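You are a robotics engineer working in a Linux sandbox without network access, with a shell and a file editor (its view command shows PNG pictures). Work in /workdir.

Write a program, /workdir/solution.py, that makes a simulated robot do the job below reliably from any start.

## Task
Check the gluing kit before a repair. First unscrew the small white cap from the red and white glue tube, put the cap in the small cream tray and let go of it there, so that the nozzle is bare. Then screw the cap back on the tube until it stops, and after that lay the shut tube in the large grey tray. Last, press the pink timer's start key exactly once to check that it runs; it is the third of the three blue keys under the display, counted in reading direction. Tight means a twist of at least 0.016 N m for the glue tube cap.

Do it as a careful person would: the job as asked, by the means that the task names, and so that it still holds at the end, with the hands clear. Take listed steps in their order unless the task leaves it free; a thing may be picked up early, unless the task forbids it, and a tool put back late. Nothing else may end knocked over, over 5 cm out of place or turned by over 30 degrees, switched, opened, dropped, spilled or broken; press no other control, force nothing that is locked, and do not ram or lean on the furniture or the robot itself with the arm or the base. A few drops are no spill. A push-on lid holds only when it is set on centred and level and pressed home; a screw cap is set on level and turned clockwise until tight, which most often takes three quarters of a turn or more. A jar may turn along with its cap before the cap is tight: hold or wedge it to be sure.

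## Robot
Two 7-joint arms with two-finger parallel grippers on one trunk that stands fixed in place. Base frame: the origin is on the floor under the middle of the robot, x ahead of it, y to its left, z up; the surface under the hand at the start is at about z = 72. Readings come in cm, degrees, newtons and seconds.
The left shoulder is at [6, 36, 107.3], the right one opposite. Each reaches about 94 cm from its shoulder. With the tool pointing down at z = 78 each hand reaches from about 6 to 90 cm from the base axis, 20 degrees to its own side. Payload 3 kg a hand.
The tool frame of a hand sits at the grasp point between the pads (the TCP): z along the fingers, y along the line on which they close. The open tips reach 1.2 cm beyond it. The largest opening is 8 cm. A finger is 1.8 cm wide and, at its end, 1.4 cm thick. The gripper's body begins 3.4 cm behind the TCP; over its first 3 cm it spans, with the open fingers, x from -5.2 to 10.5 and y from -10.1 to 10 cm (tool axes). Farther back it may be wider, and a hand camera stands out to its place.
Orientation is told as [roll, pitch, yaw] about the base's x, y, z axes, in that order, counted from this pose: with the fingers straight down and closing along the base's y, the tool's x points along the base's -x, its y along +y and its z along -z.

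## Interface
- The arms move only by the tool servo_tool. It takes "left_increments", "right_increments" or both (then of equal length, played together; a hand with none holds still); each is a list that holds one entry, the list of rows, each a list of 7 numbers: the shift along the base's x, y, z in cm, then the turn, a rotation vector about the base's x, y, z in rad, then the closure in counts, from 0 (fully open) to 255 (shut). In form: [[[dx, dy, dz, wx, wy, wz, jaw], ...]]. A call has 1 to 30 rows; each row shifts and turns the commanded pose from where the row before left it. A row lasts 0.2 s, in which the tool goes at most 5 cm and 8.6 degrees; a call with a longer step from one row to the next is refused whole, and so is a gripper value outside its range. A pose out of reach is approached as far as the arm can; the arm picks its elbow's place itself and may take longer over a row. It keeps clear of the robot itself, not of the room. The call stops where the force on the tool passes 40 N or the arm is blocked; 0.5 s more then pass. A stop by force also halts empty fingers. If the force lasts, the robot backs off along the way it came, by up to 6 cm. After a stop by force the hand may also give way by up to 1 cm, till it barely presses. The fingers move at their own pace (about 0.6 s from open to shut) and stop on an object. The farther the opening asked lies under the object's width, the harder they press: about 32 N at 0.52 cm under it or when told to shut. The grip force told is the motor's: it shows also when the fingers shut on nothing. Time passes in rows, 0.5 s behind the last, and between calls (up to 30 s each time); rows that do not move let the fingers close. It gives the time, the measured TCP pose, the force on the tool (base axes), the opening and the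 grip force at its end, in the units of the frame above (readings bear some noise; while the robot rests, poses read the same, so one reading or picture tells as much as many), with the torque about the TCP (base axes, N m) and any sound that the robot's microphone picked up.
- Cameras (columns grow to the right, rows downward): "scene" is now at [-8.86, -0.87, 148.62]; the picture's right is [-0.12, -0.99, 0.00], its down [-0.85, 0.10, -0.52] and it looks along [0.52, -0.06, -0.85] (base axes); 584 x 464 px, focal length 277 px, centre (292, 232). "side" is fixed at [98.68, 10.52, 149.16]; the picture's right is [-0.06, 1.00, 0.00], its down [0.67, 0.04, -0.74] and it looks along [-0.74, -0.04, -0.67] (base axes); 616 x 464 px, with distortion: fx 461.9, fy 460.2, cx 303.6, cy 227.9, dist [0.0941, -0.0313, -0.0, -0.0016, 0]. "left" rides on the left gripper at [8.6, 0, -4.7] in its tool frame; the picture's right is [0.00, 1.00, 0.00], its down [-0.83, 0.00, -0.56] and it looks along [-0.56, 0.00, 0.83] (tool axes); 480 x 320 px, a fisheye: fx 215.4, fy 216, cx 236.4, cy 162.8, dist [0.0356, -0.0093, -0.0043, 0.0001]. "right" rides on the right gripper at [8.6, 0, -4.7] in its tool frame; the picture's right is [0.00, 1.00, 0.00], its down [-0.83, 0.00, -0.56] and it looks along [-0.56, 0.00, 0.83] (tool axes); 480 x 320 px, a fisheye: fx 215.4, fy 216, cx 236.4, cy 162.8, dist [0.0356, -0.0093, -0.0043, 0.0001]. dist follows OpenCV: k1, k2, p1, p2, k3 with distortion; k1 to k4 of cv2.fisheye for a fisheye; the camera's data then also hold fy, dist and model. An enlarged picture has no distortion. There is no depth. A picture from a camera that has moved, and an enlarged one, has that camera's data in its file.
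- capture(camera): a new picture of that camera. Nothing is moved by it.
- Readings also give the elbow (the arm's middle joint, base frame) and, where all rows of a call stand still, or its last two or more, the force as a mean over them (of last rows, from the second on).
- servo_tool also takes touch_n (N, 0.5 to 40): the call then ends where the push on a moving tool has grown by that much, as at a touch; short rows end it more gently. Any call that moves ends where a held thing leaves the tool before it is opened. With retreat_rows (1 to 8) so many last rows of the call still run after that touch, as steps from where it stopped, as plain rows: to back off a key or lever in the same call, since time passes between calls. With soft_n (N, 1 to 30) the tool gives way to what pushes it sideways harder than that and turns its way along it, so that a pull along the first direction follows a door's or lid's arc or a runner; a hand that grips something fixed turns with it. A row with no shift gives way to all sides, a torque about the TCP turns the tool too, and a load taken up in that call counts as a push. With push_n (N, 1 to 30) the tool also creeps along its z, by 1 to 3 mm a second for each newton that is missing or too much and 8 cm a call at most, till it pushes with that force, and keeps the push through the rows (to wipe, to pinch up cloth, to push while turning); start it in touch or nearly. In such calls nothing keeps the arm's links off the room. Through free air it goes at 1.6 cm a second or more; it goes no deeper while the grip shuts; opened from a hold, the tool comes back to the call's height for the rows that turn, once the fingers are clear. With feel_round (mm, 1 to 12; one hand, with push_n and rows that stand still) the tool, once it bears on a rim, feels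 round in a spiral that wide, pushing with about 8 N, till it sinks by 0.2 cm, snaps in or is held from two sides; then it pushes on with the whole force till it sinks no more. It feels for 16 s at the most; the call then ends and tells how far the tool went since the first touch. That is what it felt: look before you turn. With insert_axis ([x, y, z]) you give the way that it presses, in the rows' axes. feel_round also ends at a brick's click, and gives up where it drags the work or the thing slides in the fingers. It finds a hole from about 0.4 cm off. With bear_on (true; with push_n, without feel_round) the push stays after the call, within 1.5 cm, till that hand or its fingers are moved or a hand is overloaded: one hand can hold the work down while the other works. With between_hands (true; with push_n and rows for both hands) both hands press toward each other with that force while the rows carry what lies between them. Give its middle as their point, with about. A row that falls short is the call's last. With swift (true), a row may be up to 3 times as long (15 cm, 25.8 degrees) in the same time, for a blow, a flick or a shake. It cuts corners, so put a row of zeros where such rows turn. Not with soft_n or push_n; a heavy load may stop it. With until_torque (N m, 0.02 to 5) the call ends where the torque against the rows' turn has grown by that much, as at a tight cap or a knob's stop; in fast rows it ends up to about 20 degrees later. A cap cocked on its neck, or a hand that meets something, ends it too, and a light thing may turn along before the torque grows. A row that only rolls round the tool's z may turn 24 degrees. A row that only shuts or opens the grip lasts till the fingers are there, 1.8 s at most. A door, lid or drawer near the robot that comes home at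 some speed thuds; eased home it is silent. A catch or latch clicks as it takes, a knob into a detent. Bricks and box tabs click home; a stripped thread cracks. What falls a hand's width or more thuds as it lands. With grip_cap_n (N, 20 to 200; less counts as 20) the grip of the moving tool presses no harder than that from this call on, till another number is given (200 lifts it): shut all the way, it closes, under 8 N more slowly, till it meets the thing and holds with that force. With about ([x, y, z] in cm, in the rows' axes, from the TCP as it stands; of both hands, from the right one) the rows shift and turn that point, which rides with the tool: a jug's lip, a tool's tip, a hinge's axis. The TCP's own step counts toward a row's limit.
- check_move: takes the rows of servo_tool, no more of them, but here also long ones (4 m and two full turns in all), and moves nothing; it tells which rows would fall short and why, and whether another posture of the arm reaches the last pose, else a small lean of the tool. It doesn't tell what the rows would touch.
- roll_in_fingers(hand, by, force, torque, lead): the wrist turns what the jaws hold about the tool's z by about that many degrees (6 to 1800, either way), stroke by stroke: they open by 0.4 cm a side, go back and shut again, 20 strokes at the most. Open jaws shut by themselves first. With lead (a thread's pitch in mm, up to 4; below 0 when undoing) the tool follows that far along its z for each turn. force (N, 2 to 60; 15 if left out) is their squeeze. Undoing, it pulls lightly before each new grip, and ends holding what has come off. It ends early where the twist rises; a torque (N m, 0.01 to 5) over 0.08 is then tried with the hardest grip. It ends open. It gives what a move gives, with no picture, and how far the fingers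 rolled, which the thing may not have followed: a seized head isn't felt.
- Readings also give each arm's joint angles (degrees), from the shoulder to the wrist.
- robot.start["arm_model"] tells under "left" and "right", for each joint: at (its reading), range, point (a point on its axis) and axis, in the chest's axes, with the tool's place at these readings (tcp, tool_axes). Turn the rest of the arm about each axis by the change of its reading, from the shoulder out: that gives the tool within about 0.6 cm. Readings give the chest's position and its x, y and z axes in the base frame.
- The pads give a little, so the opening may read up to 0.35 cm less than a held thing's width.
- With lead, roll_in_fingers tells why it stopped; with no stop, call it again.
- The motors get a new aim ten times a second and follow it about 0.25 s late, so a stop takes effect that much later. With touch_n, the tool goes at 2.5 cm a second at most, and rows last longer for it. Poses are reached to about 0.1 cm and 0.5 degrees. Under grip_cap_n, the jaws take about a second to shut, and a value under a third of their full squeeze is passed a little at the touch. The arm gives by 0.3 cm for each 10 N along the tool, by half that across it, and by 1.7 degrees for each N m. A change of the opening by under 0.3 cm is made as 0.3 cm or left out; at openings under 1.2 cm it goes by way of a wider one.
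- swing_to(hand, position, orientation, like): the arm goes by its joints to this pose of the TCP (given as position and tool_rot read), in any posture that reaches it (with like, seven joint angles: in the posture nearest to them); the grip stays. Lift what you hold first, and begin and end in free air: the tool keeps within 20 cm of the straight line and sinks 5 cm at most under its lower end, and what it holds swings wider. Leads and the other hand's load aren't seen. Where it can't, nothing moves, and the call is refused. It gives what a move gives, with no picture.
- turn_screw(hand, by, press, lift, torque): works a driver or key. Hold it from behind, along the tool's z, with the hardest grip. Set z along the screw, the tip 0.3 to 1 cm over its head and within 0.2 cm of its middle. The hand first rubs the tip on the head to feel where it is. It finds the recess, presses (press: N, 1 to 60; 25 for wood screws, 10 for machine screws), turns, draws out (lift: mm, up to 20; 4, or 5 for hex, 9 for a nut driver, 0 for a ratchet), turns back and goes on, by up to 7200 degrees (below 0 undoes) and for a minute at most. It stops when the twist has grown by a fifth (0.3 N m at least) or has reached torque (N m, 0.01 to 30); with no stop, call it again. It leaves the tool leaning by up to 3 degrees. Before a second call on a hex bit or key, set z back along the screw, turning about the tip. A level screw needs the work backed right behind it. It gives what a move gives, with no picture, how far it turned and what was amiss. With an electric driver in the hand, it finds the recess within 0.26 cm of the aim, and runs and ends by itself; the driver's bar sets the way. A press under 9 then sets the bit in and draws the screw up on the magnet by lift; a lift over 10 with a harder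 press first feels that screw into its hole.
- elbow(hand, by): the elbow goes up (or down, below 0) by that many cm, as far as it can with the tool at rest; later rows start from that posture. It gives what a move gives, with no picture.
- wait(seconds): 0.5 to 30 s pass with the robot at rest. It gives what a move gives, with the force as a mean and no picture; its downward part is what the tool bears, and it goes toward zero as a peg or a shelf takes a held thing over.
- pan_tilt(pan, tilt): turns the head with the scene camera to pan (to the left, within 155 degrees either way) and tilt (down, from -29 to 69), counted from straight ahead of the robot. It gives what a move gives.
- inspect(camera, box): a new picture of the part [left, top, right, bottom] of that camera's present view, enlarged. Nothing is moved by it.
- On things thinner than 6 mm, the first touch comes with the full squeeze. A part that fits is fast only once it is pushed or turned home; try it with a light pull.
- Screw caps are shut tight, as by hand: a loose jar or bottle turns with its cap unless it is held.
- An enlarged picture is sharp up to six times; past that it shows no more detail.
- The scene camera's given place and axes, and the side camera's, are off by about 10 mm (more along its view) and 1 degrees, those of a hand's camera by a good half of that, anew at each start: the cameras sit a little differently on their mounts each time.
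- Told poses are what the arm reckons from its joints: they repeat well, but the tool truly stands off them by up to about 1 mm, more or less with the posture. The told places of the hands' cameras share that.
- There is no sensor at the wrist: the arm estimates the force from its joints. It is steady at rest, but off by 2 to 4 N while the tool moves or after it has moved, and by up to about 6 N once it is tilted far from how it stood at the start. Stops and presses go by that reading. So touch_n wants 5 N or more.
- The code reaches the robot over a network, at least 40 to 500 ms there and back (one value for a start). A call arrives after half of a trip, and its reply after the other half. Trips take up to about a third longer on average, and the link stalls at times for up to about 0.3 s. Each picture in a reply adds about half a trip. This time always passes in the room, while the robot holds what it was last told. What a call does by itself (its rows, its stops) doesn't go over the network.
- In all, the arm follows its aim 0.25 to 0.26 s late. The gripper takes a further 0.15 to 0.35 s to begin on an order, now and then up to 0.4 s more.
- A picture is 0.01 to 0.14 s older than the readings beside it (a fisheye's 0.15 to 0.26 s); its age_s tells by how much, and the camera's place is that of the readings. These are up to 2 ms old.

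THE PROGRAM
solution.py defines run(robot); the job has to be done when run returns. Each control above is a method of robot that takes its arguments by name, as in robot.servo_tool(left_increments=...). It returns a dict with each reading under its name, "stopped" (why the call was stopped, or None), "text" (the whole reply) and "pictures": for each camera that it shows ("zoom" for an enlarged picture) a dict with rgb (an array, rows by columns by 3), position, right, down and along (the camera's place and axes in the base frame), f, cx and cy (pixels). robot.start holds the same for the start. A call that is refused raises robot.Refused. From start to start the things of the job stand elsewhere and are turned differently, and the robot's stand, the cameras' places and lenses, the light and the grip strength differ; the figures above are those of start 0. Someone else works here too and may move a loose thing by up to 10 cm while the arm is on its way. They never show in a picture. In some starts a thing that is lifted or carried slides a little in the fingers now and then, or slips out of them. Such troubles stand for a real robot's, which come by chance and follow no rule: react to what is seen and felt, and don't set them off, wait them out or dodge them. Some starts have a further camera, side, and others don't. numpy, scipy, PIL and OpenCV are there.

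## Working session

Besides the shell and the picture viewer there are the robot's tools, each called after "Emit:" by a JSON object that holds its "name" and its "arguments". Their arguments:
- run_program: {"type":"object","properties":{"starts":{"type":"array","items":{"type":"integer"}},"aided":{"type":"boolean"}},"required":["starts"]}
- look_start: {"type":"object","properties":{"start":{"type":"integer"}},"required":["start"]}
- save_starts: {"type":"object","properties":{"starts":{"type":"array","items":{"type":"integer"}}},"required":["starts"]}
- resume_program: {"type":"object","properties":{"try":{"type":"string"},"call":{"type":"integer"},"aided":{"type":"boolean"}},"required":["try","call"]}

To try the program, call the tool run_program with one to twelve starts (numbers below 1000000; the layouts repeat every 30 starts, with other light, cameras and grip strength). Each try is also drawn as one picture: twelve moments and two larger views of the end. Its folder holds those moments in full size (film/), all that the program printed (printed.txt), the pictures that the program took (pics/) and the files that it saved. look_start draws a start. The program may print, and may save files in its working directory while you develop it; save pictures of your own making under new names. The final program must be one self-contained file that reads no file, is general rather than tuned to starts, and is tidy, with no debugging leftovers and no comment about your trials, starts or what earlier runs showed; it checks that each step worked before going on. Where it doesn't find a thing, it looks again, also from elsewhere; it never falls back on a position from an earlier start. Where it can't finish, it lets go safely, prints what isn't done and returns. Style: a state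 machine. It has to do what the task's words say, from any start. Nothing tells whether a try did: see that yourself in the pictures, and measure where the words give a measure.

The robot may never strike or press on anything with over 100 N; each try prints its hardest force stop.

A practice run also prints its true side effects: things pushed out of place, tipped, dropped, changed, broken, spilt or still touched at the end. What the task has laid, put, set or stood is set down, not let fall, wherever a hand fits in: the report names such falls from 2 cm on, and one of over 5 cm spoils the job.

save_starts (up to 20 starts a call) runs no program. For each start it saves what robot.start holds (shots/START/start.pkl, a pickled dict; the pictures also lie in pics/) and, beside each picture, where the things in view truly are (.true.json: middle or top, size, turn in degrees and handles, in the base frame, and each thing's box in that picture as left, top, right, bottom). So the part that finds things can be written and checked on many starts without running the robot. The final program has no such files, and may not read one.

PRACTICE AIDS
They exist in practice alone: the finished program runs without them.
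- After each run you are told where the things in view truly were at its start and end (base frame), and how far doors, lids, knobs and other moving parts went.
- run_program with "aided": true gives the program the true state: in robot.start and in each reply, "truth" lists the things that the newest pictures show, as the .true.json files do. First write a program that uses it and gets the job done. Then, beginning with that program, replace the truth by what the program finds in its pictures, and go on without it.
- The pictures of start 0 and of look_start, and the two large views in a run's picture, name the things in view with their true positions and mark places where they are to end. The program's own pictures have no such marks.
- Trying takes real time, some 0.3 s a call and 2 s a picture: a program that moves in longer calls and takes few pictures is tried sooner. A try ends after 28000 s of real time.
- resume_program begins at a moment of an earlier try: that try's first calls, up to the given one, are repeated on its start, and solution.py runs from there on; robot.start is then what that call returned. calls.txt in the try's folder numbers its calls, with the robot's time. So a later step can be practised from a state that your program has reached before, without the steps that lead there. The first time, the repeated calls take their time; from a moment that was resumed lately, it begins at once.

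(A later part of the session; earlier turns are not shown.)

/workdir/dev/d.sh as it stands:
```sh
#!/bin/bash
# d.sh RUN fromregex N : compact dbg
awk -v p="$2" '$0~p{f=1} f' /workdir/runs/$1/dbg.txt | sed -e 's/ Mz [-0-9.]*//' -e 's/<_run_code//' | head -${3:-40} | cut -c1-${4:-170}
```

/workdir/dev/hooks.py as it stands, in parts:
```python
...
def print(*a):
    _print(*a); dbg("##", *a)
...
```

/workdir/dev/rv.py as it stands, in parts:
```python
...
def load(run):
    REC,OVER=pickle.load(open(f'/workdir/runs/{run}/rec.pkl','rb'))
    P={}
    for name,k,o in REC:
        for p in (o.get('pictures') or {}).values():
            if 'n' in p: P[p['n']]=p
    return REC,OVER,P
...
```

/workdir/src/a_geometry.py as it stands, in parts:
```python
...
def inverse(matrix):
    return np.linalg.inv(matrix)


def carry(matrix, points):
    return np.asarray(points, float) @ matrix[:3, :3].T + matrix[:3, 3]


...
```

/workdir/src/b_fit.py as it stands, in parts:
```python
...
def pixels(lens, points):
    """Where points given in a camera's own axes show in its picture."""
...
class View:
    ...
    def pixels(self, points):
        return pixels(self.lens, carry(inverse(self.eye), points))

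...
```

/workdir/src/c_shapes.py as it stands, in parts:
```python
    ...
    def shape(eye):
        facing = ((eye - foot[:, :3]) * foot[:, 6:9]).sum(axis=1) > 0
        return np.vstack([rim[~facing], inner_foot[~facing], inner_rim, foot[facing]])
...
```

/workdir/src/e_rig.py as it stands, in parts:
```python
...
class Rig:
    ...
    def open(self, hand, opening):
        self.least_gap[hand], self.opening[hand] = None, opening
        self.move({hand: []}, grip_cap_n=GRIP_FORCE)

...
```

Emit:
{"name": "run_program", "arguments": {"starts": [95,63,68,69,94,70], "aided": true}}

```text
start 95: the program ran to its end; ended at 154 s after 107 calls; force stops 0; side effects: glue tube was dropped, not set down; glue tube was let fall 12 cm into its place; picture: runs/023_start95/film.png
truly, at the start (base frame, cm): glue tube middle [53.0, 9.9, 72.8], turned -90.0 degrees; glue tube cap middle [46.8, 9.8, 73.3], turned -90.0 degrees; screw tray top [67.7, -1.7, 72.2], turned -109.0 degrees; scrap tray top [60.8, -27.1, 72.5], turned 76.0 degrees; timer start key middle [65.4, 30.0, 74.3], slid to -0.0 (shut 0.0, open 0.2); scrap tray middle [60.7, -27.1, 74.7], turned 76.0 degrees; timer second key middle [65.4, 32.0, 74.3], slid to -0.0 (shut 0.0, open 0.2); timer minute key middle [65.4, 34.0, 74.3], slid to -0.0 (shut 0.0, open 0.2); pink kitchen timer middle [68.0, 32.0, 74.3], turned -90.0 degrees; screw tray middle [67.7, -1.7, 72.9], turned -109.0 degrees; blue mains tester middle [76.5, -42.6, 72.7], turned -87.0 degrees; blue notebook cover middle [85.5, -26.4, 72.5], turned to -0.0 degrees (shut 0.0, open 180.0); blue notebook middle [85.6, -26.5, 72.2], turned -72.0 degrees; test lamp cord middle [83.2, 36.9, 74.7]; yellow notebook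 cover middle [88.9, -38.2, 72.8], turned to -0.0 degrees (shut 0.0, open 180.0); yellow notebook middle [88.9, -38.3, 72.5], turned -80.0 degrees
truly, at the end (base frame, cm): glue tube middle [59.1, -7.5, 74.7], turned 160.0 degrees; glue tube cap middle [67.7, -1.8, 73.9], turned 131.0 degrees; screw tray top [67.7, -1.7, 72.2], turned -109.0 degrees; scrap tray top [60.8, -27.3, 72.5], turned 77.0 degrees; pink kitchen timer middle [68.0, 32.0, 74.3], turned -90.0 degrees; test lamp cord middle [83.2, 36.9, 74.7]; scrap tray middle [60.7, -27.3, 74.7], turned 77.0 degrees; test lamp plug middle [88.4, 28.0, 76.5], turned -86.0 degrees; soldering iron plug middle [88.8, 23.0, 76.5], turned -86.0 degrees; test lamp holder middle [87.0, 55.0, 75.1], turned -90.0 degrees; power strip middle [89.1, 19.2, 73.6], turned -86.0 degrees
truly, parts that move: timer start key slides from 0 (shut) to 2 (open) mm: -0 at the start, -0 to -0 on the way, -0 at the end; timer second key slides from 0 (shut) to 2 (open) mm: -0 at the start, -0 to -0 on the way, -0 at the end; timer minute key slides from 0 (shut) to 2 (open) mm: -0 at the start, -0 to -0 on the way, -0 at the end; blue notebook cover turns from 0 (shut) to 180 (open) degrees: -0 at the start, -0 to -0 on the way, -0 at the end; yellow notebook cover turns from 0 (shut) to 180 (open) degrees: -0 at the start, -0 to -0 on the way, -0 at the end; power strip switch turns from 0 (shut) to 24 (open) degrees: -0 at the start, -0 to -0 on the way, -0 at the end
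0 s: SURVEY
8 s: FETCH_TUBE
24 s: UNSCREW
  the cap is off and the nozzle is bare
70 s: STOW_CAP
  INJECTED ['STOW_CAP', 'go<make_room', 'right', 0.5]
  the right hand lost what it held
79 s: FETCH_TUBE
  the glue tube is no longer where it was
99 s: FETCH_TUBE
  the glue tube is no longer where it was
103 s: FETCH_TUBE
  the glue tube is no longer where it was
107 s: FETCH_TUBE
  the glue tube is no longer where it was
112 s: FETCH_TUBE
  the glue tube is no longer where it was
  the cap rests in the cream tray
Not done: putting the cap in the cream tray; screwing the cap back on; laying the shut tube in the grey tray; pressing the timer's start key

start 63: the program ran to its end; ended at 224 s after 169 calls; force stops 0; side effects: none; picture: runs/023_start63/film.png
truly, at the start (base frame, cm): glue tube middle [48.0, 9.9, 72.8], turned -90.0 degrees; glue tube cap middle [41.8, 9.8, 73.3], turned -90.0 degrees; screw tray top [67.5, 3.9, 72.6], turned -83.0 degrees; scrap tray top [50.2, -19.2, 72.3], turned 101.0 degrees; timer start key middle [60.4, 30.0, 74.3], slid to -0.0 (shut 0.0, open 0.2); timer second key middle [60.4, 32.0, 74.3], slid to -0.0 (shut 0.0, open 0.2); timer minute key middle [60.4, 34.0, 74.3], slid to -0.0 (shut 0.0, open 0.2); pink kitchen timer middle [63.0, 32.0, 74.3], turned -90.0 degrees; scrap tray middle [50.2, -19.2, 74.6], turned 101.0 degrees; test lamp cord middle [78.2, 36.9, 74.7]; screw tray middle [67.4, 3.9, 73.2], turned -83.0 degrees; test lamp plug middle [83.4, 28.0, 76.5], turned -86.0 degrees; soldering iron plug middle [83.8, 23.0, 76.5], turned -86.0 degrees; blue mains tester middle [71.5, -42.6, 72.7], turned -87.0 degrees; power strip middle [84.1, 19.2, 73.6], turned -86.0 degrees; blue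 notebook cover middle [80.5, -26.4, 72.5], turned to -0.0 degrees (shut 0.0, open 180.0)
truly, at the end (base frame, cm): glue tube middle [48.0, 10.0, 72.8], turned -90.0 degrees; glue tube cap middle [67.4, 3.8, 74.2], turned -83.0 degrees; screw tray top [67.5, 3.9, 72.6], turned -83.0 degrees; scrap tray top [50.2, -19.2, 72.3], turned 101.0 degrees; timer start key middle [60.4, 30.0, 74.3], slid to -0.0 (shut 0.0, open 0.2); timer minute key middle [60.4, 34.0, 74.3], slid to -0.0 (shut 0.0, open 0.2); timer second key middle [60.4, 32.0, 74.3], slid to -0.0 (shut 0.0, open 0.2); pink kitchen timer middle [63.0, 32.0, 74.3], turned -90.0 degrees; test lamp cord middle [78.2, 36.9, 74.7]; scrap tray middle [50.2, -19.2, 74.6], turned 101.0 degrees; test lamp plug middle [83.4, 28.0, 76.5], turned -86.0 degrees; soldering iron plug middle [83.8, 23.0, 76.5], turned -86.0 degrees; test lamp holder middle [82.0, 55.0, 75.1], turned -90.0 degrees; power strip middle [84.1, 19.2, 73.6], turned -86.0 degrees; blue mains tester middle [71.5, -42.6, 72.7], turned -87.0 degrees
truly, parts that move: timer start key slides from 0 (shut) to 2 (open) mm: -0 at the start, -0 to -0 on the way, -0 at the end; timer second key slides from 0 (shut) to 2 (open) mm: -0 at the start, -0 to -0 on the way, -0 at the end; timer minute key slides from 0 (shut) to 2 (open) mm: -0 at the start, -0 to -0 on the way, -0 at the end; blue notebook cover turns from 0 (shut) to 180 (open) degrees: -0 at the start, -0 to -0 on the way, -0 at the end; power strip switch turns from 0 (shut) to 24 (open) degrees: -0 at the start, -0 to -0 on the way, -0 at the end
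0 s: SURVEY
10 s: FETCH_TUBE
27 s: UNSCREW
  the bare nozzle and the cap's mouth are not to be seen
76 s: STOW_CAP
  INJECTED ['STOW_CAP', 'go<approach', 'left', 0.5]
  the left hand lost what it held
88 s: FETCH_CAP
107 s: STOW_CAP
  the cap rests in the cream tray
126 s: FETCH_CAP
133 s: SEAT_CAP
  the bare nozzle and the cap's mouth are not to be seen
143 s: SEAT_CAP
  the bare nozzle and the cap's mouth are not to be seen
150 s: SEAT_CAP
  the bare nozzle and the cap's mouth are not to be seen
156 s: SEAT_CAP
  the bare nozzle and the cap's mouth are not to be seen
162 s: SEAT_CAP
  the bare nozzle and the cap's mouth are not to be seen
169 s: SEAT_CAP
  the bare nozzle and the cap's mouth are not to be seen
  the cap rests in the cream tray
Not done: screwing the cap back on; laying the shut tube in the grey tray; pressing the timer's start key

start 68: the program ran to its end; ended at 828 s after 668 calls; force stops 0; side effects: none; picture: runs/023_start68/film.png
truly, at the start (base frame, cm): glue tube middle [48.0, 9.9, 72.8], turned -90.0 degrees; glue tube cap middle [41.8, 9.8, 73.3], turned -90.0 degrees; screw tray top [48.6, -2.2, 72.2], turned 180.0 degrees; scrap tray top [49.4, -27.4, 72.2], turned -84.0 degrees; timer start key middle [60.4, 30.0, 74.3], slid to -0.0 (shut 0.0, open 0.2); timer second key middle [60.4, 32.0, 74.3], slid to -0.0 (shut 0.0, open 0.2); timer minute key middle [60.4, 34.0, 74.3], slid to -0.0 (shut 0.0, open 0.2); pink kitchen timer middle [63.0, 32.0, 74.3], turned -90.0 degrees; blue notebook cover middle [80.5, -26.4, 72.5], turned to -0.0 degrees (shut 0.0, open 180.0); blue notebook middle [80.6, -26.5, 72.2], turned -72.0 degrees; scrap tray middle [49.4, -27.4, 74.5], turned -84.0 degrees; blue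 mains tester middle [71.5, -42.6, 72.7], turned -87.0 degrees; yellow notebook cover middle [83.9, -38.2, 72.8], turned to -0.0 degrees (shut 0.0, open 180.0); yellow notebook middle [83.9, -38.3, 72.5], turned -80.0 degrees; test lamp cord middle [78.2, 36.9, 74.7]; screw tray middle [48.6, -2.2, 72.9], turned 180.0 degrees
truly, at the end (base frame, cm): glue tube middle [48.6, 9.9, 72.8], turned -89.0 degrees; glue tube cap middle [56.4, 15.0, 72.5], turned 132.0 degrees; screw tray top [48.6, -2.2, 72.2], turned 180.0 degrees; scrap tray top [49.4, -27.4, 72.2], turned -84.0 degrees; timer start key middle [60.4, 30.0, 74.3], slid to -0.0 (shut 0.0, open 0.2); timer minute key middle [60.4, 34.0, 74.3], slid to -0.0 (shut 0.0, open 0.2); timer second key middle [60.4, 32.0, 74.3], slid to -0.0 (shut 0.0, open 0.2); pink kitchen timer middle [63.0, 32.0, 74.3], turned -90.0 degrees; scrap tray middle [49.4, -27.4, 74.5], turned -84.0 degrees; test lamp cord middle [78.1, 36.9, 74.6]; test lamp plug middle [83.3, 28.1, 76.5], turned -85.0 degrees; soldering iron plug middle [83.7, 23.1, 76.5], turned -85.0 degrees; test lamp holder middle [82.0, 55.0, 75.1], turned -90.0 degrees; power strip middle [84.0, 19.4, 73.6], turned -85.0 degrees; blue mains tester middle [71.5, -42.6, 72.7], turned -87.0 degrees; screw tray middle [48.6, -2.2, 72.9], turned 180.0 degrees
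truly, parts that move: timer start key slides from 0 (shut) to 2 (open) mm: -0 at the start, -0 to -0 on the way, -0 at the end; timer second key slides from 0 (shut) to 2 (open) mm: -0 at the start, -0 to -0 on the way, -0 at the end; timer minute key slides from 0 (shut) to 2 (open) mm: -0 at the start, -0 to -0 on the way, -0 at the end; blue notebook cover turns from 0 (shut) to 180 (open) degrees: -0 at the start, -0 to -0 on the way, -0 at the end; yellow notebook cover turns from 0 (shut) to 180 (open) degrees: -0 at the start, -0 to -0 on the way, -0 at the end; power strip switch turns from 0 (shut) to 24 (open) degrees: -0 at the start, -0 to -0 on the way, -0 at the end
0 s: SURVEY
8 s: FETCH_TUBE
24 s: UNSCREW
  the cap is off and the nozzle is bare
73 s: STOW_CAP
  the cap rests in the cream tray
96 s: FETCH_CAP
103 s: SEAT_CAP
  INJECTED ['SEAT_CAP', 'go<seat_cap', 'left', 0.5]
  the left hand lost what it held
114 s: FETCH_CAP
138 s: SEAT_CAP
  the bare nozzle and the cap's mouth are not to be seen
152 s: SEAT_CAP
184 s: TIGHTEN
  the cap is no longer on the neck
192 s: FETCH_CAP
  the cap is not to be seen
354 s: FETCH_CAP
  the cap is not to be seen
502 s: FETCH_CAP
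  the cap is not to be seen
656 s: FETCH_CAP
  the cap is not to be seen
Not done: screwing the cap back on; laying the shut tube in the grey tray; pressing the timer's start key

start 69: the program ran to its end; ended at 299 s after 163 calls; force stops 0; side effects: none; picture: runs/023_start69/film.png
truly, at the start (base frame, cm): glue tube middle [48.0, 9.9, 72.8], turned -90.0 degrees; glue tube cap middle [41.8, 9.8, 73.3], turned -90.0 degrees; screw tray top [52.2, -8.9, 72.2], turned 67.0 degrees; scrap tray top [53.6, -32.6, 72.4], turned -54.0 degrees; timer start key middle [60.4, 30.0, 74.3], slid to -0.0 (shut 0.0, open 0.2); timer minute key middle [60.4, 34.0, 74.3], slid to -0.0 (shut 0.0, open 0.2); timer second key middle [60.4, 32.0, 74.3], slid to -0.0 (shut 0.0, open 0.2); pink kitchen timer middle [63.0, 32.0, 74.3], turned -90.0 degrees; test lamp cord middle [78.2, 36.9, 74.7]; test lamp plug middle [83.4, 28.0, 76.5], turned -86.0 degrees; scrap tray middle [53.6, -32.6, 74.7], turned -54.0 degrees; soldering iron plug middle [83.8, 23.0, 76.5], turned -86.0 degrees; blue mains tester middle [71.5, -42.6, 72.7], turned -87.0 degrees; blue notebook cover middle [80.5, -26.4, 72.5], turned to -0.0 degrees (shut 0.0, open 180.0); blue notebook middle [80.6, -26.5, 72.2], turned -72.0 degrees; power strip middle [84.1, 19.2, 73.6], turned -86.0 degrees
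truly, at the end (base frame, cm): glue tube middle [53.6, -33.3, 73.3], turned -144.0 degrees; glue tube cap middle [50.0, -28.3, 73.7], turned 39.0 degrees; screw tray top [52.2, -8.8, 72.2], turned 68.0 degrees; scrap tray top [53.6, -32.6, 72.4], turned -54.0 degrees; timer start key middle [60.5, 30.0, 74.3], slid to -0.0 (shut 0.0, open 0.2); timer minute key middle [60.5, 34.0, 74.3], slid to -0.0 (shut 0.0, open 0.2); timer second key middle [60.5, 32.0, 74.3], slid to -0.0 (shut 0.0, open 0.2); pink kitchen timer middle [63.1, 32.0, 74.3], turned -90.0 degrees; test lamp cord middle [78.2, 36.9, 74.7]; scrap tray middle [53.6, -32.6, 74.7], turned -54.0 degrees; test lamp plug middle [83.4, 28.0, 76.5], turned -86.0 degrees; soldering iron plug middle [83.8, 23.0, 76.5], turned -86.0 degrees; test lamp holder middle [82.0, 55.0, 75.1], turned -90.0 degrees; screw tray middle [52.2, -8.8, 72.9], turned 68.0 degrees; power strip middle [84.1, 19.2, 73.6], turned -86.0 degrees; blue mains tester middle [71.5, -42.6, 72.7], turned -87.0 degrees
truly, parts that move: timer start key slides from 0 (shut) to 2 (open) mm: -0 at the start, -0 to 1.5 on the way, -0 at the end; timer minute key slides from 0 (shut) to 2 (open) mm: -0 at the start, -0 to -0 on the way, -0 at the end; timer second key slides from 0 (shut) to 2 (open) mm: -0 at the start, -0 to -0 on the way, -0 at the end; blue notebook cover turns from 0 (shut) to 180 (open) degrees: -0 at the start, -0 to -0 on the way, -0 at the end; power strip switch turns from 0 (shut) to 24 (open) degrees: -0 at the start, -0 to -0 on the way, -0 at the end; yellow notebook cover turns from 0 (shut) to 180 (open) degrees: -0 at the start, -0 to -0 on the way, -0 at the end
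0 s: SURVEY
9 s: FETCH_TUBE
27 s: UNSCREW
  the cap is off and the nozzle is bare
77 s: STOW_CAP
  INJECTED ['STOW_CAP', 'go<approach', 'left', 0.5]
  the left hand lost what it held
90 s: FETCH_CAP
111 s: STOW_CAP
  the cap rests in the cream tray
141 s: FETCH_CAP
149 s: SEAT_CAP
176 s: TIGHTEN
  the cap is at its stop after 532 degrees
258 s: LAY_TUBE
280 s: PRESS_START
  the start key clicked
The job is done.

start 94: the program ran to its end; ended at 295 s after 157 calls; force stops 0; side effects: none; picture: runs/023_start94/film.png
truly, at the start (base frame, cm): glue tube middle [53.0, 4.9, 72.8], turned -90.0 degrees; glue tube cap middle [46.8, 4.8, 73.3], turned -90.0 degrees; screw tray top [68.3, 5.0, 72.2], turned -172.0 degrees; scrap tray top [62.0, -40.0, 72.5], turned -93.0 degrees; timer start key middle [65.4, 25.0, 74.3], slid to -0.0 (shut 0.0, open 0.2); timer second key middle [65.4, 27.0, 74.3], slid to -0.0 (shut 0.0, open 0.2); timer minute key middle [65.4, 29.0, 74.3], slid to -0.0 (shut 0.0, open 0.2); pink kitchen timer middle [68.0, 27.0, 74.3], turned -90.0 degrees; scrap tray middle [61.9, -40.0, 74.7], turned -93.0 degrees; screw tray middle [68.3, 5.0, 72.9], turned -172.0 degrees; test lamp cord middle [83.2, 31.9, 74.7]; blue mains tester middle [76.5, -47.6, 72.7], turned -87.0 degrees; test lamp plug middle [88.4, 23.0, 76.5], turned -86.0 degrees; soldering iron plug middle [88.8, 18.0, 76.5], turned -86.0 degrees; blue notebook cover middle [85.5, -31.4, 72.5], turned to -0.0 degrees (shut 0.0, open 180.0); blue notebook middle [85.6, -31.5, 72.2], turned -72.0 degrees
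truly, at the end (base frame, cm): glue tube middle [61.7, -40.5, 73.3], turned -3.0 degrees; glue tube cap middle [62.0, -34.4, 73.8], turned -2.0 degrees; screw tray top [68.3, 5.0, 72.2], turned -172.0 degrees; scrap tray top [62.0, -40.0, 72.5], turned -93.0 degrees; timer start key middle [65.5, 25.0, 74.3], slid to -0.0 (shut 0.0, open 0.2); timer minute key middle [65.5, 29.0, 74.3], slid to -0.0 (shut 0.0, open 0.2); timer second key middle [65.5, 27.0, 74.3], slid to -0.0 (shut 0.0, open 0.2); pink kitchen timer middle [68.0, 27.0, 74.3], turned -90.0 degrees; test lamp cord middle [83.2, 31.9, 74.7]; scrap tray middle [61.9, -40.0, 74.7], turned -93.0 degrees; test lamp holder middle [87.0, 50.0, 75.1], turned -90.0 degrees; test lamp plug middle [88.4, 23.0, 76.5], turned -86.0 degrees; soldering iron plug middle [88.8, 18.0, 76.5], turned -86.0 degrees
truly, parts that move: timer start key slides from 0 (shut) to 2 (open) mm: -0 at the start, -0 to 1.3 on the way, -0 at the end; timer second key slides from 0 (shut) to 2 (open) mm: -0 at the start, -0 to -0 on the way, -0 at the end; timer minute key slides from 0 (shut) to 2 (open) mm: -0 at the start, -0 to -0 on the way, -0 at the end; blue notebook cover turns from 0 (shut) to 180 (open) degrees: -0 at the start, -0 to -0 on the way, -0 at the end; power strip switch turns from 0 (shut) to 24 (open) degrees: -0 at the start, -0 to -0 on the way, -0 at the end; yellow notebook cover turns from 0 (shut) to 180 (open) degrees: -0 at the start, -0 to -0 on the way, -0 at the end
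0 s: SURVEY
10 s: FETCH_TUBE
28 s: UNSCREW
  the cap is off and the nozzle is bare
78 s: STOW_CAP
  INJECTED ['STOW_CAP', 'go<make_room', 'right', 0.5]
  the right hand lost what it held
88 s: FETCH_TUBE
113 s: STOW_CAP
  the cap rests in the cream tray
146 s: FETCH_CAP
154 s: SEAT_CAP
191 s: TIGHTEN
  the cap is at its stop after 532 degrees
255 s: LAY_TUBE
276 s: PRESS_START
  the start key clicked
The job is done.

start 70: the program ran to its end; ended at 260 s after 150 calls; force stops 0; side effects: glue tube was dropped, not set down; glue tube was let fall 13 cm into its place; picture: runs/023_start70/film.png
truly, at the start (base frame, cm): glue tube middle [43.0, 4.9, 72.8], turned -90.0 degrees; glue tube cap middle [36.8, 4.8, 73.3], turned -90.0 degrees; screw tray top [50.4, -8.7, 72.2], turned 22.0 degrees; scrap tray top [52.2, -38.7, 72.5], turned 95.0 degrees; timer start key middle [55.4, 25.0, 74.3], slid to -0.0 (shut 0.0, open 0.2); blue notebook cover middle [75.5, -31.4, 72.5], turned to -0.0 degrees (shut 0.0, open 180.0); blue notebook middle [75.6, -31.5, 72.2], turned -72.0 degrees; scrap tray middle [52.1, -38.7, 74.7], turned 95.0 degrees; screw tray middle [50.4, -8.7, 72.9], turned 22.0 degrees; blue mains tester middle [66.5, -47.6, 72.7], turned -87.0 degrees; timer second key middle [55.4, 27.0, 74.3], slid to -0.0 (shut 0.0, open 0.2); pink kitchen timer middle [58.0, 27.0, 74.3], turned -90.0 degrees; red-ringed circuit board middle [83.5, -10.1, 72.7], turned -84.0 degrees; timer minute key middle [55.4, 29.0, 74.3], slid to -0.0 (shut 0.0, open 0.2); yellow notebook cover middle [78.9, -43.2, 72.8], turned to -0.0 degrees (shut 0.0, open 180.0); yellow notebook middle [78.9, -43.3, 72.5], turned -80.0 degrees
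truly, at the end (base frame, cm): glue tube middle [50.9, -39.3, 73.3], turned -179.0 degrees; glue tube cap middle [50.7, -33.2, 73.8], turned 1.0 degrees; screw tray top [50.4, -8.7, 72.2], turned 22.0 degrees; scrap tray top [51.3, -38.7, 72.5], turned 95.0 degrees; timer start key middle [55.5, 25.0, 74.3], slid to -0.0 (shut 0.0, open 0.2); timer minute key middle [55.5, 29.0, 74.3], slid to -0.0 (shut 0.0, open 0.2); timer second key middle [55.5, 27.0, 74.3], slid to -0.0 (shut 0.0, open 0.2); pink kitchen timer middle [58.0, 27.0, 74.3], turned -90.0 degrees; scrap tray middle [51.3, -38.7, 74.7], turned 95.0 degrees; test lamp cord middle [73.2, 31.9, 74.7]; test lamp holder middle [77.0, 50.0, 75.1], turned -90.0 degrees; test lamp plug middle [78.4, 23.0, 76.5], turned -86.0 degrees; screw tray middle [50.4, -8.7, 72.9], turned 22.0 degrees; blue mains tester middle [66.5, -47.6, 72.7], turned -87.0 degrees; soldering iron plug middle [78.8, 18.0, 76.5], turned -86.0 degrees
truly, parts that move: timer start key slides from 0 (shut) to 2 (open) mm: -0 at the start, -0 to 1.5 on the way, -0 at the end; blue notebook cover turns from 0 (shut) to 180 (open) degrees: -0 at the start, -0 to -0 on the way, -0 at the end; timer second key slides from 0 (shut) to 2 (open) mm: -0 at the start, -0 to -0 on the way, -0 at the end; timer minute key slides from 0 (shut) to 2 (open) mm: -0 at the start, -0 to -0 on the way, -0 at the end; yellow notebook cover turns from 0 (shut) to 180 (open) degrees: -0 at the start, -0 to -0 on the way, -0 at the end; power strip switch turns from 0 (shut) to 24 (open) degrees: -0 at the start, -0 to -0 on the way, -0 at the end
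0 s: SURVEY
8 s: FETCH_TUBE
24 s: UNSCREW
  the cap is off and the nozzle is bare
70 s: STOW_CAP
  the cap rests in the cream tray
92 s: FETCH_CAP
99 s: SEAT_CAP
117 s: TIGHTEN
  the cap is at its stop after 541 degrees
185 s: LAY_TUBE
  INJECTED ['LAY_TUBE', 'lay_tube<', 'right', 0.9]
  the right hand lost what it held
202 s: FETCH_TUBE
225 s: LAY_TUBE
242 s: PRESS_START
  the start key clicked
The job is done.
```

```bash
cd /workdir; grep -n "sight_cap_and_neck" runs/023_start63/dbg.txt | grep " fit" | cut -c1-230; echo; grep -h "fit.*sight_cap_and_neck<" runs/02[23]_start*/dbg.txt runs/019*/dbg.txt| grep -v measure_held | sed -e 's/.*sh //' | head -40
```

```text
63:   fit 11 measure_held_cap<sight_cap_and_neck pics [12] v [-0.07 -0.01  0.   -0.37 -0.84] sh [0.66]
64:   fit 12 sight_cap_and_neck<unscrew pics [8, 12, 13] v [-0.02 -0.06  0.03  0.4  -0.51 -0.85 -0.04  0.1  -0.   -0.03 -0.01 -0.02 -0.12 -0.39] sh [0.65 0.09 0.55 0.67 0.37 0.64]
143:   fit 22 measure_held_cap<sight_cap_and_neck pics [27] v [-0.07 -0.02  0.01  0.12 -1.77] sh [0.57]
144:   fit 23 sight_cap_and_neck<seat_cap pics [24, 27, 28] v [ 0.01 -0.    0.    0.32 -0.13 -0.45  0.02  0.09 -0.03  0.07  0.    0.02 -0.02 -0.61] sh [0.64 0.16 0.55 0.57 0.4  0.69]
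158:   fit 26 measure_held_cap<sight_cap_and_neck pics [32] v [-0.02 -0.   -0.02  0.1  -0.61] sh [0.63]
159:   fit 27 sight_cap_and_neck<seat_cap pics [29, 32, 33] v [ 0.   -0.01  0.03  0.31 -0.13 -0.71  0.04  0.1  -0.05  0.06  0.01  0.03  0.13  0.02] sh [0.66 0.14 0.55 0.62 0.41 0.7 ]
173:   fit 30 measure_held_cap<sight_cap_and_neck pics [37] v [-0.   -0.   -0.01 -0.22 -0.16] sh [0.61]
174:   fit 31 sight_cap_and_neck<seat_cap pics [34, 37, 38] v [ 0.02 -0.01 -0.01  0.2  -0.19 -0.2   0.01  0.09 -0.07  0.08  0.01  0.04 -0.03  0.08] sh [0.64 0.17 0.54 0.6  0.41 0.69]
188:   fit 34 measure_held_cap<sight_cap_and_neck pics [42] v [-0.01  0.   -0.01  0.06 -0.  ] sh [0.65]
189:   fit 35 sight_cap_and_neck<seat_cap pics [39, 42, 43] v [-0.02 -0.06  0.07  0.32 -0.15 -0.54 -0.01  0.11  0.   -0.01 -0.   -0.01  0.01 -0.09] sh [0.67 0.05 0.56 0.65 0.39 0.68]
203:   fit 38 measure_held_cap<sight_cap_and_neck pics [47] v [ 0.    0.01 -0.    0.09 -0.23] sh [0.63]
204:   fit 39 sight_cap_and_neck<seat_cap pics [44, 47, 48] v [ 0.02 -0.04  0.04  0.28 -0.12 -0.54 -0.01  0.09  0.02 -0.    0.   -0.    0.12 -0.07] sh [0.64 0.08 0.56 0.63 0.42 0.69]
218:   fit 42 measure_held_cap<sight_cap_and_neck pics [52] v [ 0.   -0.01  0.   -0.13 -0.  ] sh [0.62]
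219:   fit 43 sight_cap_and_neck<seat_cap pics [49, 52, 53] v [ 0.   -0.04  0.03  0.27 -0.11 -0.65 -0.02  0.09  0.02 -0.01 -0.   -0.   -0.08 -0.01] sh [0.65 0.09 0.57 0.6  0.42 0.7 ]

[0.68 0.83 0.61 0.57 0.49 0.6 ]
[0.69 0.78 0.58 0.67 0.43 0.63]
[0.69 0.75 0.56 0.62 0.49 0.57]
[0.57 0.67 0.55 0.63 0.35 0.66]
[0.52 0.67 0.48 0.61 0.44 0.6 ]
[0.56 0.65 0.38 0.58 0.35 0.45]
[0.67 0.83 0.49 0.65 0.47 0.69]
[0.63 0.86 0.55 0.6  0.5  0.61]
[0.64 0.82 0.56 0.64 0.52 0.56]
[0.72 0.84 0.48 0.61 0.44 0.68]
[0.65 0.09 0.55 0.67 0.37 0.64]
[0.64 0.16 0.55 0.57 0.4  0.69]
[0.66 0.14 0.55 0.62 0.41 0.7 ]
[0.64 0.17 0.54 0.6  0.41 0.69]
[0.67 0.05 0.56 0.65 0.39 0.68]
[0.64 0.08 0.56 0.63 0.42 0.69]
[0.65 0.09 0.57 0.6  0.42 0.7 ]
[0.63 0.88 0.52 0.62 0.57 0.73]
[0.62 0.15 0.62 0.56 0.54 0.6 ]
[0.58 0.35 0.58 0.57 0.51 0.7 ]
[0.53 0.53 0.53 0.4  0.5  0.7 ]
[0.7  0.77 0.5  0.66 0.4  0.5 ]
[0.52 0.77 0.52 0.73 0.51 0.59]
[0.54 0.83 0.54 0.76 0.52 0.58]
[0.61 0.81 0.55 0.64 0.53 0.62]
[0.65 0.74 0.54 0.68 0.45 0.61]
[0.62 0.84 0.56 0.53 0.5  0.7 ]
[0.63 0.78 0.52 0.63 0.54 0.59]
[0.73 0.77 0.46 0.59 0.58 0.66]
[0.68 0.84 0.52 0.6  0.46 0.56]
[0.66 0.75 0.54 0.65 0.43 0.53]
[0.66 0.82 0.55 0.8  0.48 0.7 ]
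[0.71 0.68 0.55 0.75 0.48 0.5 ]
[0.66 0.88 0.59 0.59 0.52 0.72]
[0.65 0.68 0.62 0.63 0.39 0.71]
[0.63 0.81 0.48 0.69 0.42 0.65]
[0.68 0.78 0.48 0.67 0.21 0.63]
```

```bash
cd /workdir; python3 dev/rv.py 023_start63 pic 13 fit 12 022_start61 fit 12
```

```text
(no output)
```

View /workdir/v/r.png

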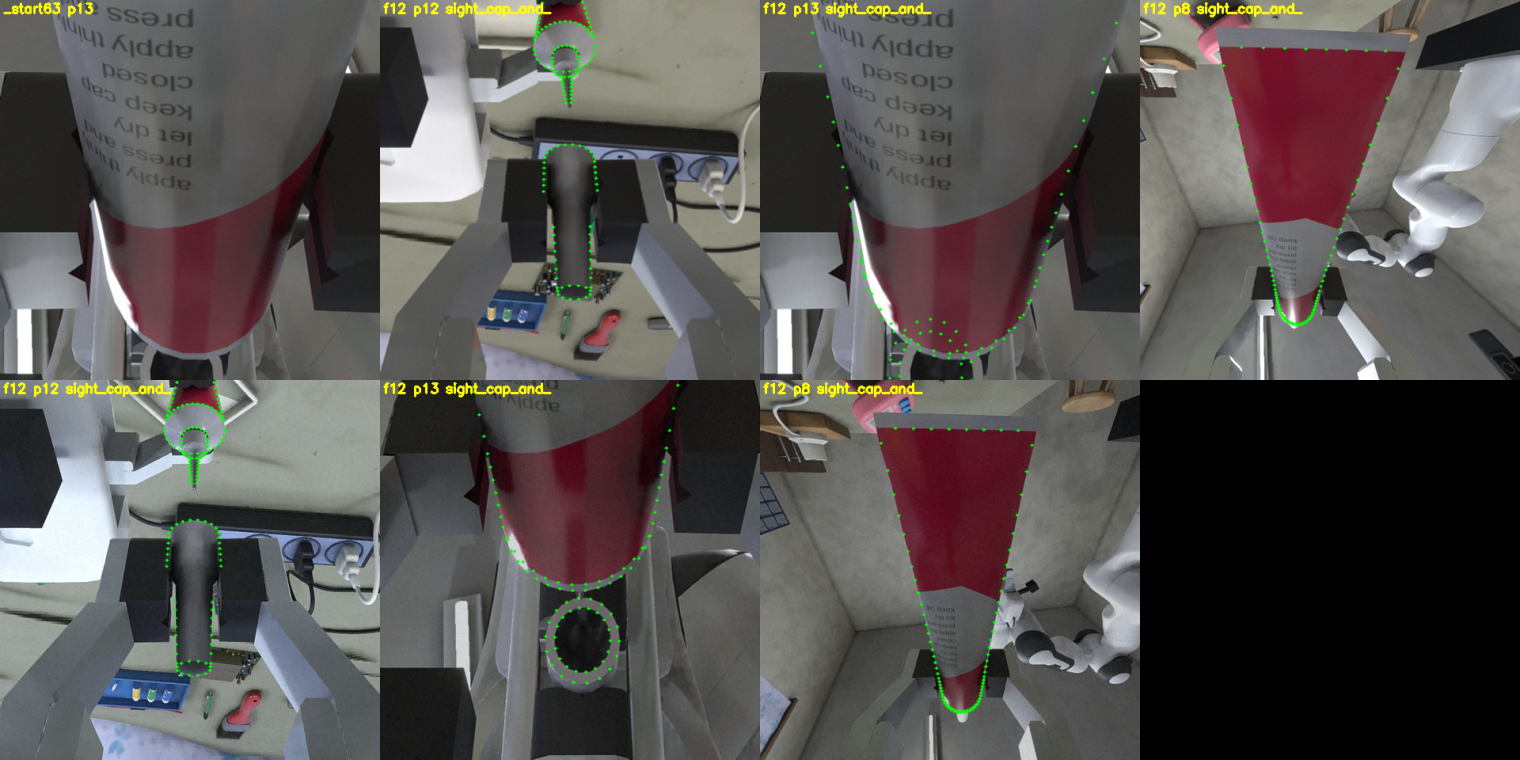

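```bash
cd /workdir; cat > dev/S.py <<'E'
import sys,types,pickle,numpy as np
sys.path.insert(0,'/workdir/dev')
from rv import load
S=types.ModuleType('Sm'); sys.modules['Sm']=S; exec(''.join(open(f'/workdir/src/{n}.py').read() for n in 'a_geometry b_fit c_shapes d_search e_rig f_job'.split()),S.__dict__)
np.set_printoptions(precision=2,suppress=True,linewidth=200)
def states(run): return pickle.load(open(f'/workdir/runs/{run}/states.pkl','rb'))
E
python3 - <<'E'
import sys; sys.path.insert(0,'/workdir/dev')
from S import *
import glob,os
for d in sorted(glob.glob('/workdir/runs/02[23]_start*')+glob.glob('/workdir/runs/019_*')):
    run=os.path.basename(d); st=states(run); ks=sorted(st)
    k=[k for k in ks if st[k][0]['cap']=='UPRIGHT' and st[k][0]['tube_in_hand'] is not None]
    if not k: continue
    j,r=st[k[0]]; T=j['tube_in_hand']; L=r['lenses']['right']; m=r['mount']['right']
    mouth=S.carry(S.inverse(m)@T,[(0,0,3.0)]); sh=S.carry(S.inverse(m)@T,[(1.13,0,-1.1),(-1.13,0,-1.1)])
    print(run[4:],'pos',T[:3,3],'axis',T[:3,2],'f %.0f cy %.0f'%(L['f'],L['cy']),np.shape(L['rgb'])[:2],'mouth',S.pixels(L,mouth)[0].round(),'shoulder v',S.pixels(L,sh)[:,1].round(),'cam',m[:3,3])
E
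```

```text
start30 pos [-2.85 -0.07  0.52] axis [-1.   -0.    0.02] f 215 cy 163 (320, 480) mouth [234. 296.] shoulder v [289. 253.] cam [ 9.12  0.06 -5.17]
start33 pos [-2.91 -0.04  0.49] axis [-1.    0.    0.01] f 215 cy 163 (320, 480) mouth [240. 294.] shoulder v [287. 251.] cam [ 9.05 -0.28 -5.29]
start41 pos [-2.89 -0.05  0.54] axis [-1.   -0.    0.02] f 215 cy 163 (320, 480) mouth [241. 293.] shoulder v [285. 245.] cam [ 7.88 -0.31 -4.82]
start56 pos [-2.58 -0.05  0.18] axis [-1.    0.   -0.06] f 215 cy 163 (320, 480) mouth [232. 306.] shoulder v [296. 259.] cam [ 9.19  0.27 -4.91]
start61 pos [-2.94 -0.06  0.5 ] axis [-1.   -0.01  0.02] f 215 cy 163 (320, 480) mouth [232. 294.] shoulder v [287. 248.] cam [ 8.21  0.17 -4.95]
start62 pos [-2.95 -0.05  0.5 ] axis [-1.    0.    0.01] f 215 cy 163 (320, 480) mouth [236. 301.] shoulder v [297. 255.] cam [ 7.93 -0.05 -4.32]
start64 pos [-2.21  0.07  1.05] axis [-1.    0.04  0.01] f 215 cy 163 (320, 480) mouth [241. 271.] shoulder v [255. 223.] cam [ 8.97 -0.15 -6.18]
start65 pos [-2.96 -0.04  0.43] axis [-1.    0.    0.01] f 215 cy 163 (320, 480) mouth [237. 296.] shoulder v [289. 251.] cam [ 8.5  -0.09 -5.01]
start66 pos [-2.88 -0.07  0.54] axis [-1.   -0.01  0.02] f 215 cy 163 (320, 480) mouth [235. 291.] shoulder v [283. 247.] cam [ 8.91  0.06 -5.39]
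start67 pos [-2.93 -0.03  0.42] axis [-1.    0.    0.01] f 215 cy 163 (320, 480) mouth [238. 298.] shoulder v [292. 255.] cam [ 8.76 -0.13 -4.95]
start63 pos [-2.95 -0.08  0.52] axis [-1.   -0.01  0.01] f 215 cy 163 (320, 480) mouth [243. 317.] shoulder v [318. 274.] cam [ 8.26 -0.46 -3.41]
start68 pos [-2.76 -0.02  0.36] axis [-1.    0.   -0.02] f 215 cy 163 (320, 480) mouth [243. 303.] shoulder v [297. 258.] cam [ 8.8  -0.45 -4.68]
start69 pos [-2.91 -0.1   0.47] axis [-1.   -0.01  0.01] f 215 cy 163 (320, 480) mouth [227. 299.] shoulder v [294. 256.] cam [ 8.85  0.44 -4.82]
start70 pos [-2.8  -0.04  0.37] axis [-1.    0.   -0.01] f 215 cy 163 (320, 480) mouth [231. 301.] shoulder v [294. 253.] cam [ 7.95  0.24 -4.5 ]
start94 pos [-2.89 -0.06  0.57] axis [-1.   -0.    0.02] f 215 cy 163 (320, 480) mouth [238. 288.] shoulder v [279. 244.] cam [ 8.83 -0.2  -5.54]
start95 pos [-2.96 -0.07  0.57] axis [-1.   -0.    0.02] f 215 cy 163 (320, 480) mouth [227. 300.] shoulder v [295. 254.] cam [ 7.79  0.46 -4.26]
```

```bash
cd /workdir; dev/d.sh 023_start68 "138 s: SEAT_CAP" 72 200 | sed -e 's/tube \[[^]]*\] t[0-9]* y[-0-9.]*//' -e 's/ j[-0-9]*//g' | grep -v "measure_grip" | cut -c1-165
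```

```text
## 138 s: SEAT_CAP
97 139.4 shift<rise L L [52.85  4.43 81.01] y94 g 1.28 F [ 0.6 -0.1 -0.4] | R [ 52.5 -20.1  89. ] g 2.32 F [ 4.6  0.2 -1.8]  
98 145.6 go<seat_cap L L [57.69 19.98 99.48] y-110 g 1.28 F [ 1.1  0.3 -0.3] | R [ 52.5 -20.1  89. ] g 2.32 F [ 5.8  1.5 -1.6]  
99 147.6 hold_tube_up<seat_cap R L [57.76 19.95 99.46] y-110 g 1.28 F [ 0.3  0.8 -0.1] | R [57.6  6.  89. ] g 2.32 F [ 5.5  2.3 -5.5]  
101 151.8 seat_cap L L [57.79  7.01 96.01] y47 g 1.28 F [-0.3  1.2  1. ] | R [57.7  6.  89. ] g 2.32 F [ 5.1  1.7 -4.5]  
102 pic 27 left look<sight_cap_and_neck   cap [57.7, 6.3, 96.8] t25 y-68.0
103 pic 28 right look<sight_cap_and_neck   cap [57.7, 6.3, 96.8] t25 y-68.0
   fit 43 measure_held_cap<sight_cap_and_neck pics [27] v [ 0.14  0.02 -0.02  0.31  0.54] sh [0.27]
   fit 44 measure_held_cap<sight_cap_and_neck pics [27] v [-0.5   0.01 -0.03 -0.5   9.67] sh [0.57]
   fit 45 sight_cap_and_neck<seat_cap pics [26, 27, 28] v [ 0.07  0.04 -0.08 -0.23  0.19  0.7  -0.   -0.03 -0.08 -0.   -0.   -0.02  0.13 -0.26] sh [0.62 0.15 0.62 0.
##   the bare nozzle and the cap's mouth are not to be seen
STATE SEAT_CAP call 103
## 152 s: SEAT_CAP
105 154.0 seat_cap L L [57.72  6.37 96.  ] y12 g 1.28 F [-1.5  0.4  1.4] | R [57.7  6.  89. ] g 2.32 F [ 3.4  1.2 -4.5]  
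106 pic 30 left look<sight_cap_and_neck   cap [57.6, 5.6, 96.8] t25 y-68.0
107 pic 31 right look<sight_cap_and_neck   cap [57.6, 5.6, 96.7] t25 y-68.0
   fit 47 measure_held_cap<sight_cap_and_neck pics [30] v [-0.01 -0.   -0.02  0.14 -0.64] sh [0.6]
   fit 48 sight_cap_and_neck<seat_cap pics [29, 30, 31] v [-0.07 -0.04 -0.03  0.23  0.05 -0.17 -0.02  0.08 -0.03  0.03  0.01  0.09  0.25  0.16] sh [0.58 0.35 0.58 0.
108 155.7 seat_cap L L [57.74  6.55 95.96] y78 g 1.28 F [-1.3 -0.2  2. ] | R [57.7  6.  89. ] g 2.32 F [ 3.7  1.1 -4.5]  
109 pic 32 left look<sight_cap_and_neck   cap [57.7, 6.0, 96.9] t10 y-70.0
110 pic 33 right look<sight_cap_and_neck   cap [57.7, 6.0, 96.9] t10 y-70.0
   fit 49 measure_held_cap<sight_cap_and_neck pics [32] v [-0.01 -0.01  0.07  0.24 -0.3 ] sh [0.38]
   fit 50 sight_cap_and_neck<seat_cap pics [29, 32, 33] v [ 0.02  0.03  0.01 -0.04 -0.04 -1.01  0.02  0.06 -0.02  0.01  0.    0.04  0.21 -0.07] sh [0.53 0.53 0.53 0.
111 158.4 press_over_neck<seat_cap L L [57.72  6.56 93.13] y79 g 1.28 F [-2.9 -1.1  9.8] | R [57.7  6.  88.8] g 2.32 F [  4.9   0.6 -11.2]  
112 160.2 press_over_neck<seat_cap L L [57.78  6.44 92.96] y80 g 1.28 F [-2.3 -0.4 21.7] | R [57.7  6.  88.6] g 2.34 F [  5.9   1.5 -21.9]  
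113 163.4 press_over_neck<seat_cap L L [57.76  6.42 92.93] y80 g 1.28 F [-1.  -1.8 18.4] | R [57.7  6.  88.7] g 2.32 F [  5.1   1.3 -19.2]  
114 166.6 press_over_neck<seat_cap L L [57.76  6.42 92.86] y80 g 1.28 F [-2.  -0.6 19.7] | R [57.7  6.  88.7] g 2.32 F [  5.    0.1 -20.2]  
115 169.8 press_over_neck<seat_cap L L [57.74  6.38 92.83] y79 g 1.28 F [-1.6 -1.1 17.4] | R [57.7  6.  88.8] g 2.32 F [  4.8   2.  -17.7]  
116 173.0 press_over_neck<seat_cap L L [57.7   6.4  92.75] y79 g 1.28 F [-0.4 -0.5 15.1] | R [57.7  6.  88.8] g 2.3 F [  4.1   1.9 -17.6]  
117 176.2 press_over_neck<seat_cap L L [57.69  6.4  92.69] y79 g 1.28 F [-2.2 -0.4 13.1] | R [57.7  6.  88.8] g 2.3 F [  4.5   1.7 -13. ]  
118 179.8 press_over_neck<seat_cap L L [57.77  6.44 92.62] y79 g 1.28 F [-1.8 -1.7 12.4] | R [57.7  6.  88.8] g 2.27 F [  3.1   1.4 -12.5]  
119 181.0 press_over_neck<seat_cap L L [57.74  6.48 92.52] y79 g 1.28 F [-2.1 -2.6 14.8] | R [57.7  6.  88.7] g 2.27 F [  3.9   2.7 -15. ]  
120 182.3 open<seat_cap L L [57.7   6.64 92.02] y80 g 2.57 F [-1.4 -1.3  8.3] | R [57.7  6.  89. ] g 2.27 F [ 3.9  2.1 -8.8]  
121 183.8 seat_cap L L [58.47 11.45 90.72] y80 g 2.57 F [-2.2 -0.5  1.7] | R [57.7  6.  89. ] g 2.27 F [ 3.5  1.6 -3.8]  
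STATE TIGHTEN call 121
## 184 s: TIGHTEN
122 185.0 shift<rise L L [58.51 11.39 97.43] y80 g 2.57 F [-2.   0.3  1.3] | R [57.7  6.  89. ] g 2.27 F [ 5.1  1.5 -3.7]  
123 188.4 clear_left<retake_cap_on_neck L L [57.72 19.93 99.52] y-110 g 2.57 F [ 1.6 -0.4  0.4] | R [57.7  6.  89. ] g 2.27 F [ 4.1  0.7 -2.8]  
125 190.2 bring_left_over<retake_cap_on_neck L L [57.45  6.41 96.9 ] y-80 g 2.57 F [0.  0.3 0.9] | R [57.7  6.  89. ] g 2.27 F [ 3.7  0.2 -2.8]  
126 pic 35 left look<sight_tube   cap [57.8, 5.9, 93.4] t36 y-69.0
127 191.9 spin<sight_tube L L [57.42  6.4  96.91] y10 g 2.57 F [ 0.7  0.5 -0.3] | R [57.7  6.  89. ] g 2.27 F [ 4.   0.2 -3.6]  
128 pic 36 left look<sight_tube   cap [57.8, 5.9, 93.4] t36 y-69.0
   fit 52 sight_tube<retake_cap_on_neck pics [34, 35, 36] v [-0.09 -0.02  0.03 -0.25 -0.28  0.55 -0.06  0.08  0.02] sh [0.73 0.39 0.73 0.39 0.59]
   fit 53 refine<retake_cap_on_neck pics [35, 36] v [-0.01 -0.   -0.02 -0.82  3.37] sh [0.2  0.17]
##   the cap is no longer on the neck
STATE FETCH_CAP call 128
## 192 s: FETCH_CAP
129 193.1 shift<rise L L [57.41  6.44 99.45] y10 g 2.57 F [ 1.4 -0.8 -0.4] | R [57.7  6.  89. ] g 2.27 F [ 4.1 -0.1 -3.8]  
130 194.9 go<make_room R L [57.42  6.47 99.43] y10 g 2.57 F [ 0.7 -0.1  0.5] | R [ 53.1 -17.   89. ] g 2.27 F [ 4.2  1.9 -1.1]  
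131 196.1 go<find_cap L L [59.71  5.93 92.96] y16 g 2.57 F [ 0.8  0.6 -0.2] | R [ 53.1 -17.   89. ] g 2.27 F [ 4.5  1.4 -1.3]  
132 pic 37 left look<find_cap   cap [53.2, -17.1, 93.4] t36 y-81.0
133 198.0 go<find_cap L L [53.41 -0.46 83.91] y10 g 2.57 F [ 0.6  0.1 -0.1] | R [ 53.1 -17.   89. ] g 2.27 F [ 4.1  0.6 -1.6]  
134 199.0 go<view_cap L L [53.4  -0.48 80.44] y10 g 2.57 F [0.2 0.9 0.4] | R [ 53.1 -17.   89. ] g 2.27 F [ 5.2  1.1 -1.7]  
135 pic 38 left look<view_cap   cap [53.2, -17.1, 93.4] t36 y-82.0
136 200.6 spin<view_cap L L [53.44 -0.46 80.42] y-50 g 2.57 F [ 0.3 -0.4 -0.2] | R [ 53.1 -17.   89. ] g 2.27 F [ 5.3  1.2 -1.7]  
137 pic 39 left look<view_cap   cap [53.2, -17.1, 93.4] t36 y-82.0
   fit 54 refine<fitted pics [38, 39] v [ 0.24 -0.05 -0.25  5.08  5.25] sh [0.41 0.18]
   fit 55 refine<fitted pics [38, 39] v [-0.13 -0.16 -0.    0.43 -0.62] sh [0.07 0.04]
   fit 56 refine<fitted pics [38, 39] v [-0.14 -0.06 -0.01  2.01 -1.87] sh [0.3 0.1]
   fit 57 refine<fitted pics [38, 39] v [-0.1   0.14  0.03 -4.79 -2.  ] sh [0.17 0.11]
   fit 58 refine<fitted pics [38, 39] v [ -0.05  -0.02   0.1  -12.7   -5.57] sh [0.11 0.22]
   fit 59 refine<fitted pics [38, 39] v [ 0.   -0.12 -0.03  4.06 -0.09] sh [0.11 0.08]
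   fit 60 refine<fitted pics [38, 39] v [0.09 0.   0.   1.55 0.25] sh [0.17 0.1 ]
   fit 61 refine<fitted pics [38, 39] v [  0.11   0.21  -0.06 -10.14   2.05] sh [0.2  0.07]
   fit 62 refine<fitted pics [38, 39] v [-0.22 -0.19 -0.   -3.6   1.73] sh [0.26 0.2 ]
   fit 63 refine<fitted pics [38, 39] v [-0.13 -0.11  0.21 -1.   -1.54] sh [0.1  0.14]
```

```bash
cd /workdir; dev/d.sh 023_start68 "114 s: FETCH_CAP" 80 200 | grep -B1 -A7 "look<fetch_cap" | sed -e 's/tube \[[^]]*\] t[0-9]* y[-0-9.]*//' -e 's/ j[-0-9]*//g' -e 's/| R.*//' | cut -c1-150; python3 dev/rv.py 023_start68 fit 44 49 pic 31 33 35 36
```

```text
92 133.5 fetch_cap L L [52.85  4.49 76.43] y94 g 2.2 F [ 0.6 -0.2  0.7] 
93 pic 25 left look<fetch_cap   cap [52.9, 5.2, 72.5] t97 y-165.0
   fit 41 refine<fetch_cap pics [25] v [ 0.13 -0.01  0.06 -0.81 -1.24] sh [0.81]
94 135.8 go<fetch_cap L L [52.89  4.45 73.23] y94 g 2.21 F [ 0.1 -0.3  3.1] 
95 137.2 open<grasp L L [52.87  4.44 73.23] y94 g 1.28 F [ 0.6 -0.5  0.4] 
96 138.4 shift<fetch_cap L L [52.81  4.41 77.21] y94 g 1.28 F [1.4 0.4 0. ] 
STATE SEAT_CAP call 96
## 138 s: SEAT_CAP
97 139.4 shift<rise L L [52.85  4.43 81.01] y94 g 1.28 F [ 0.6 -0.1 -0.4] 
```

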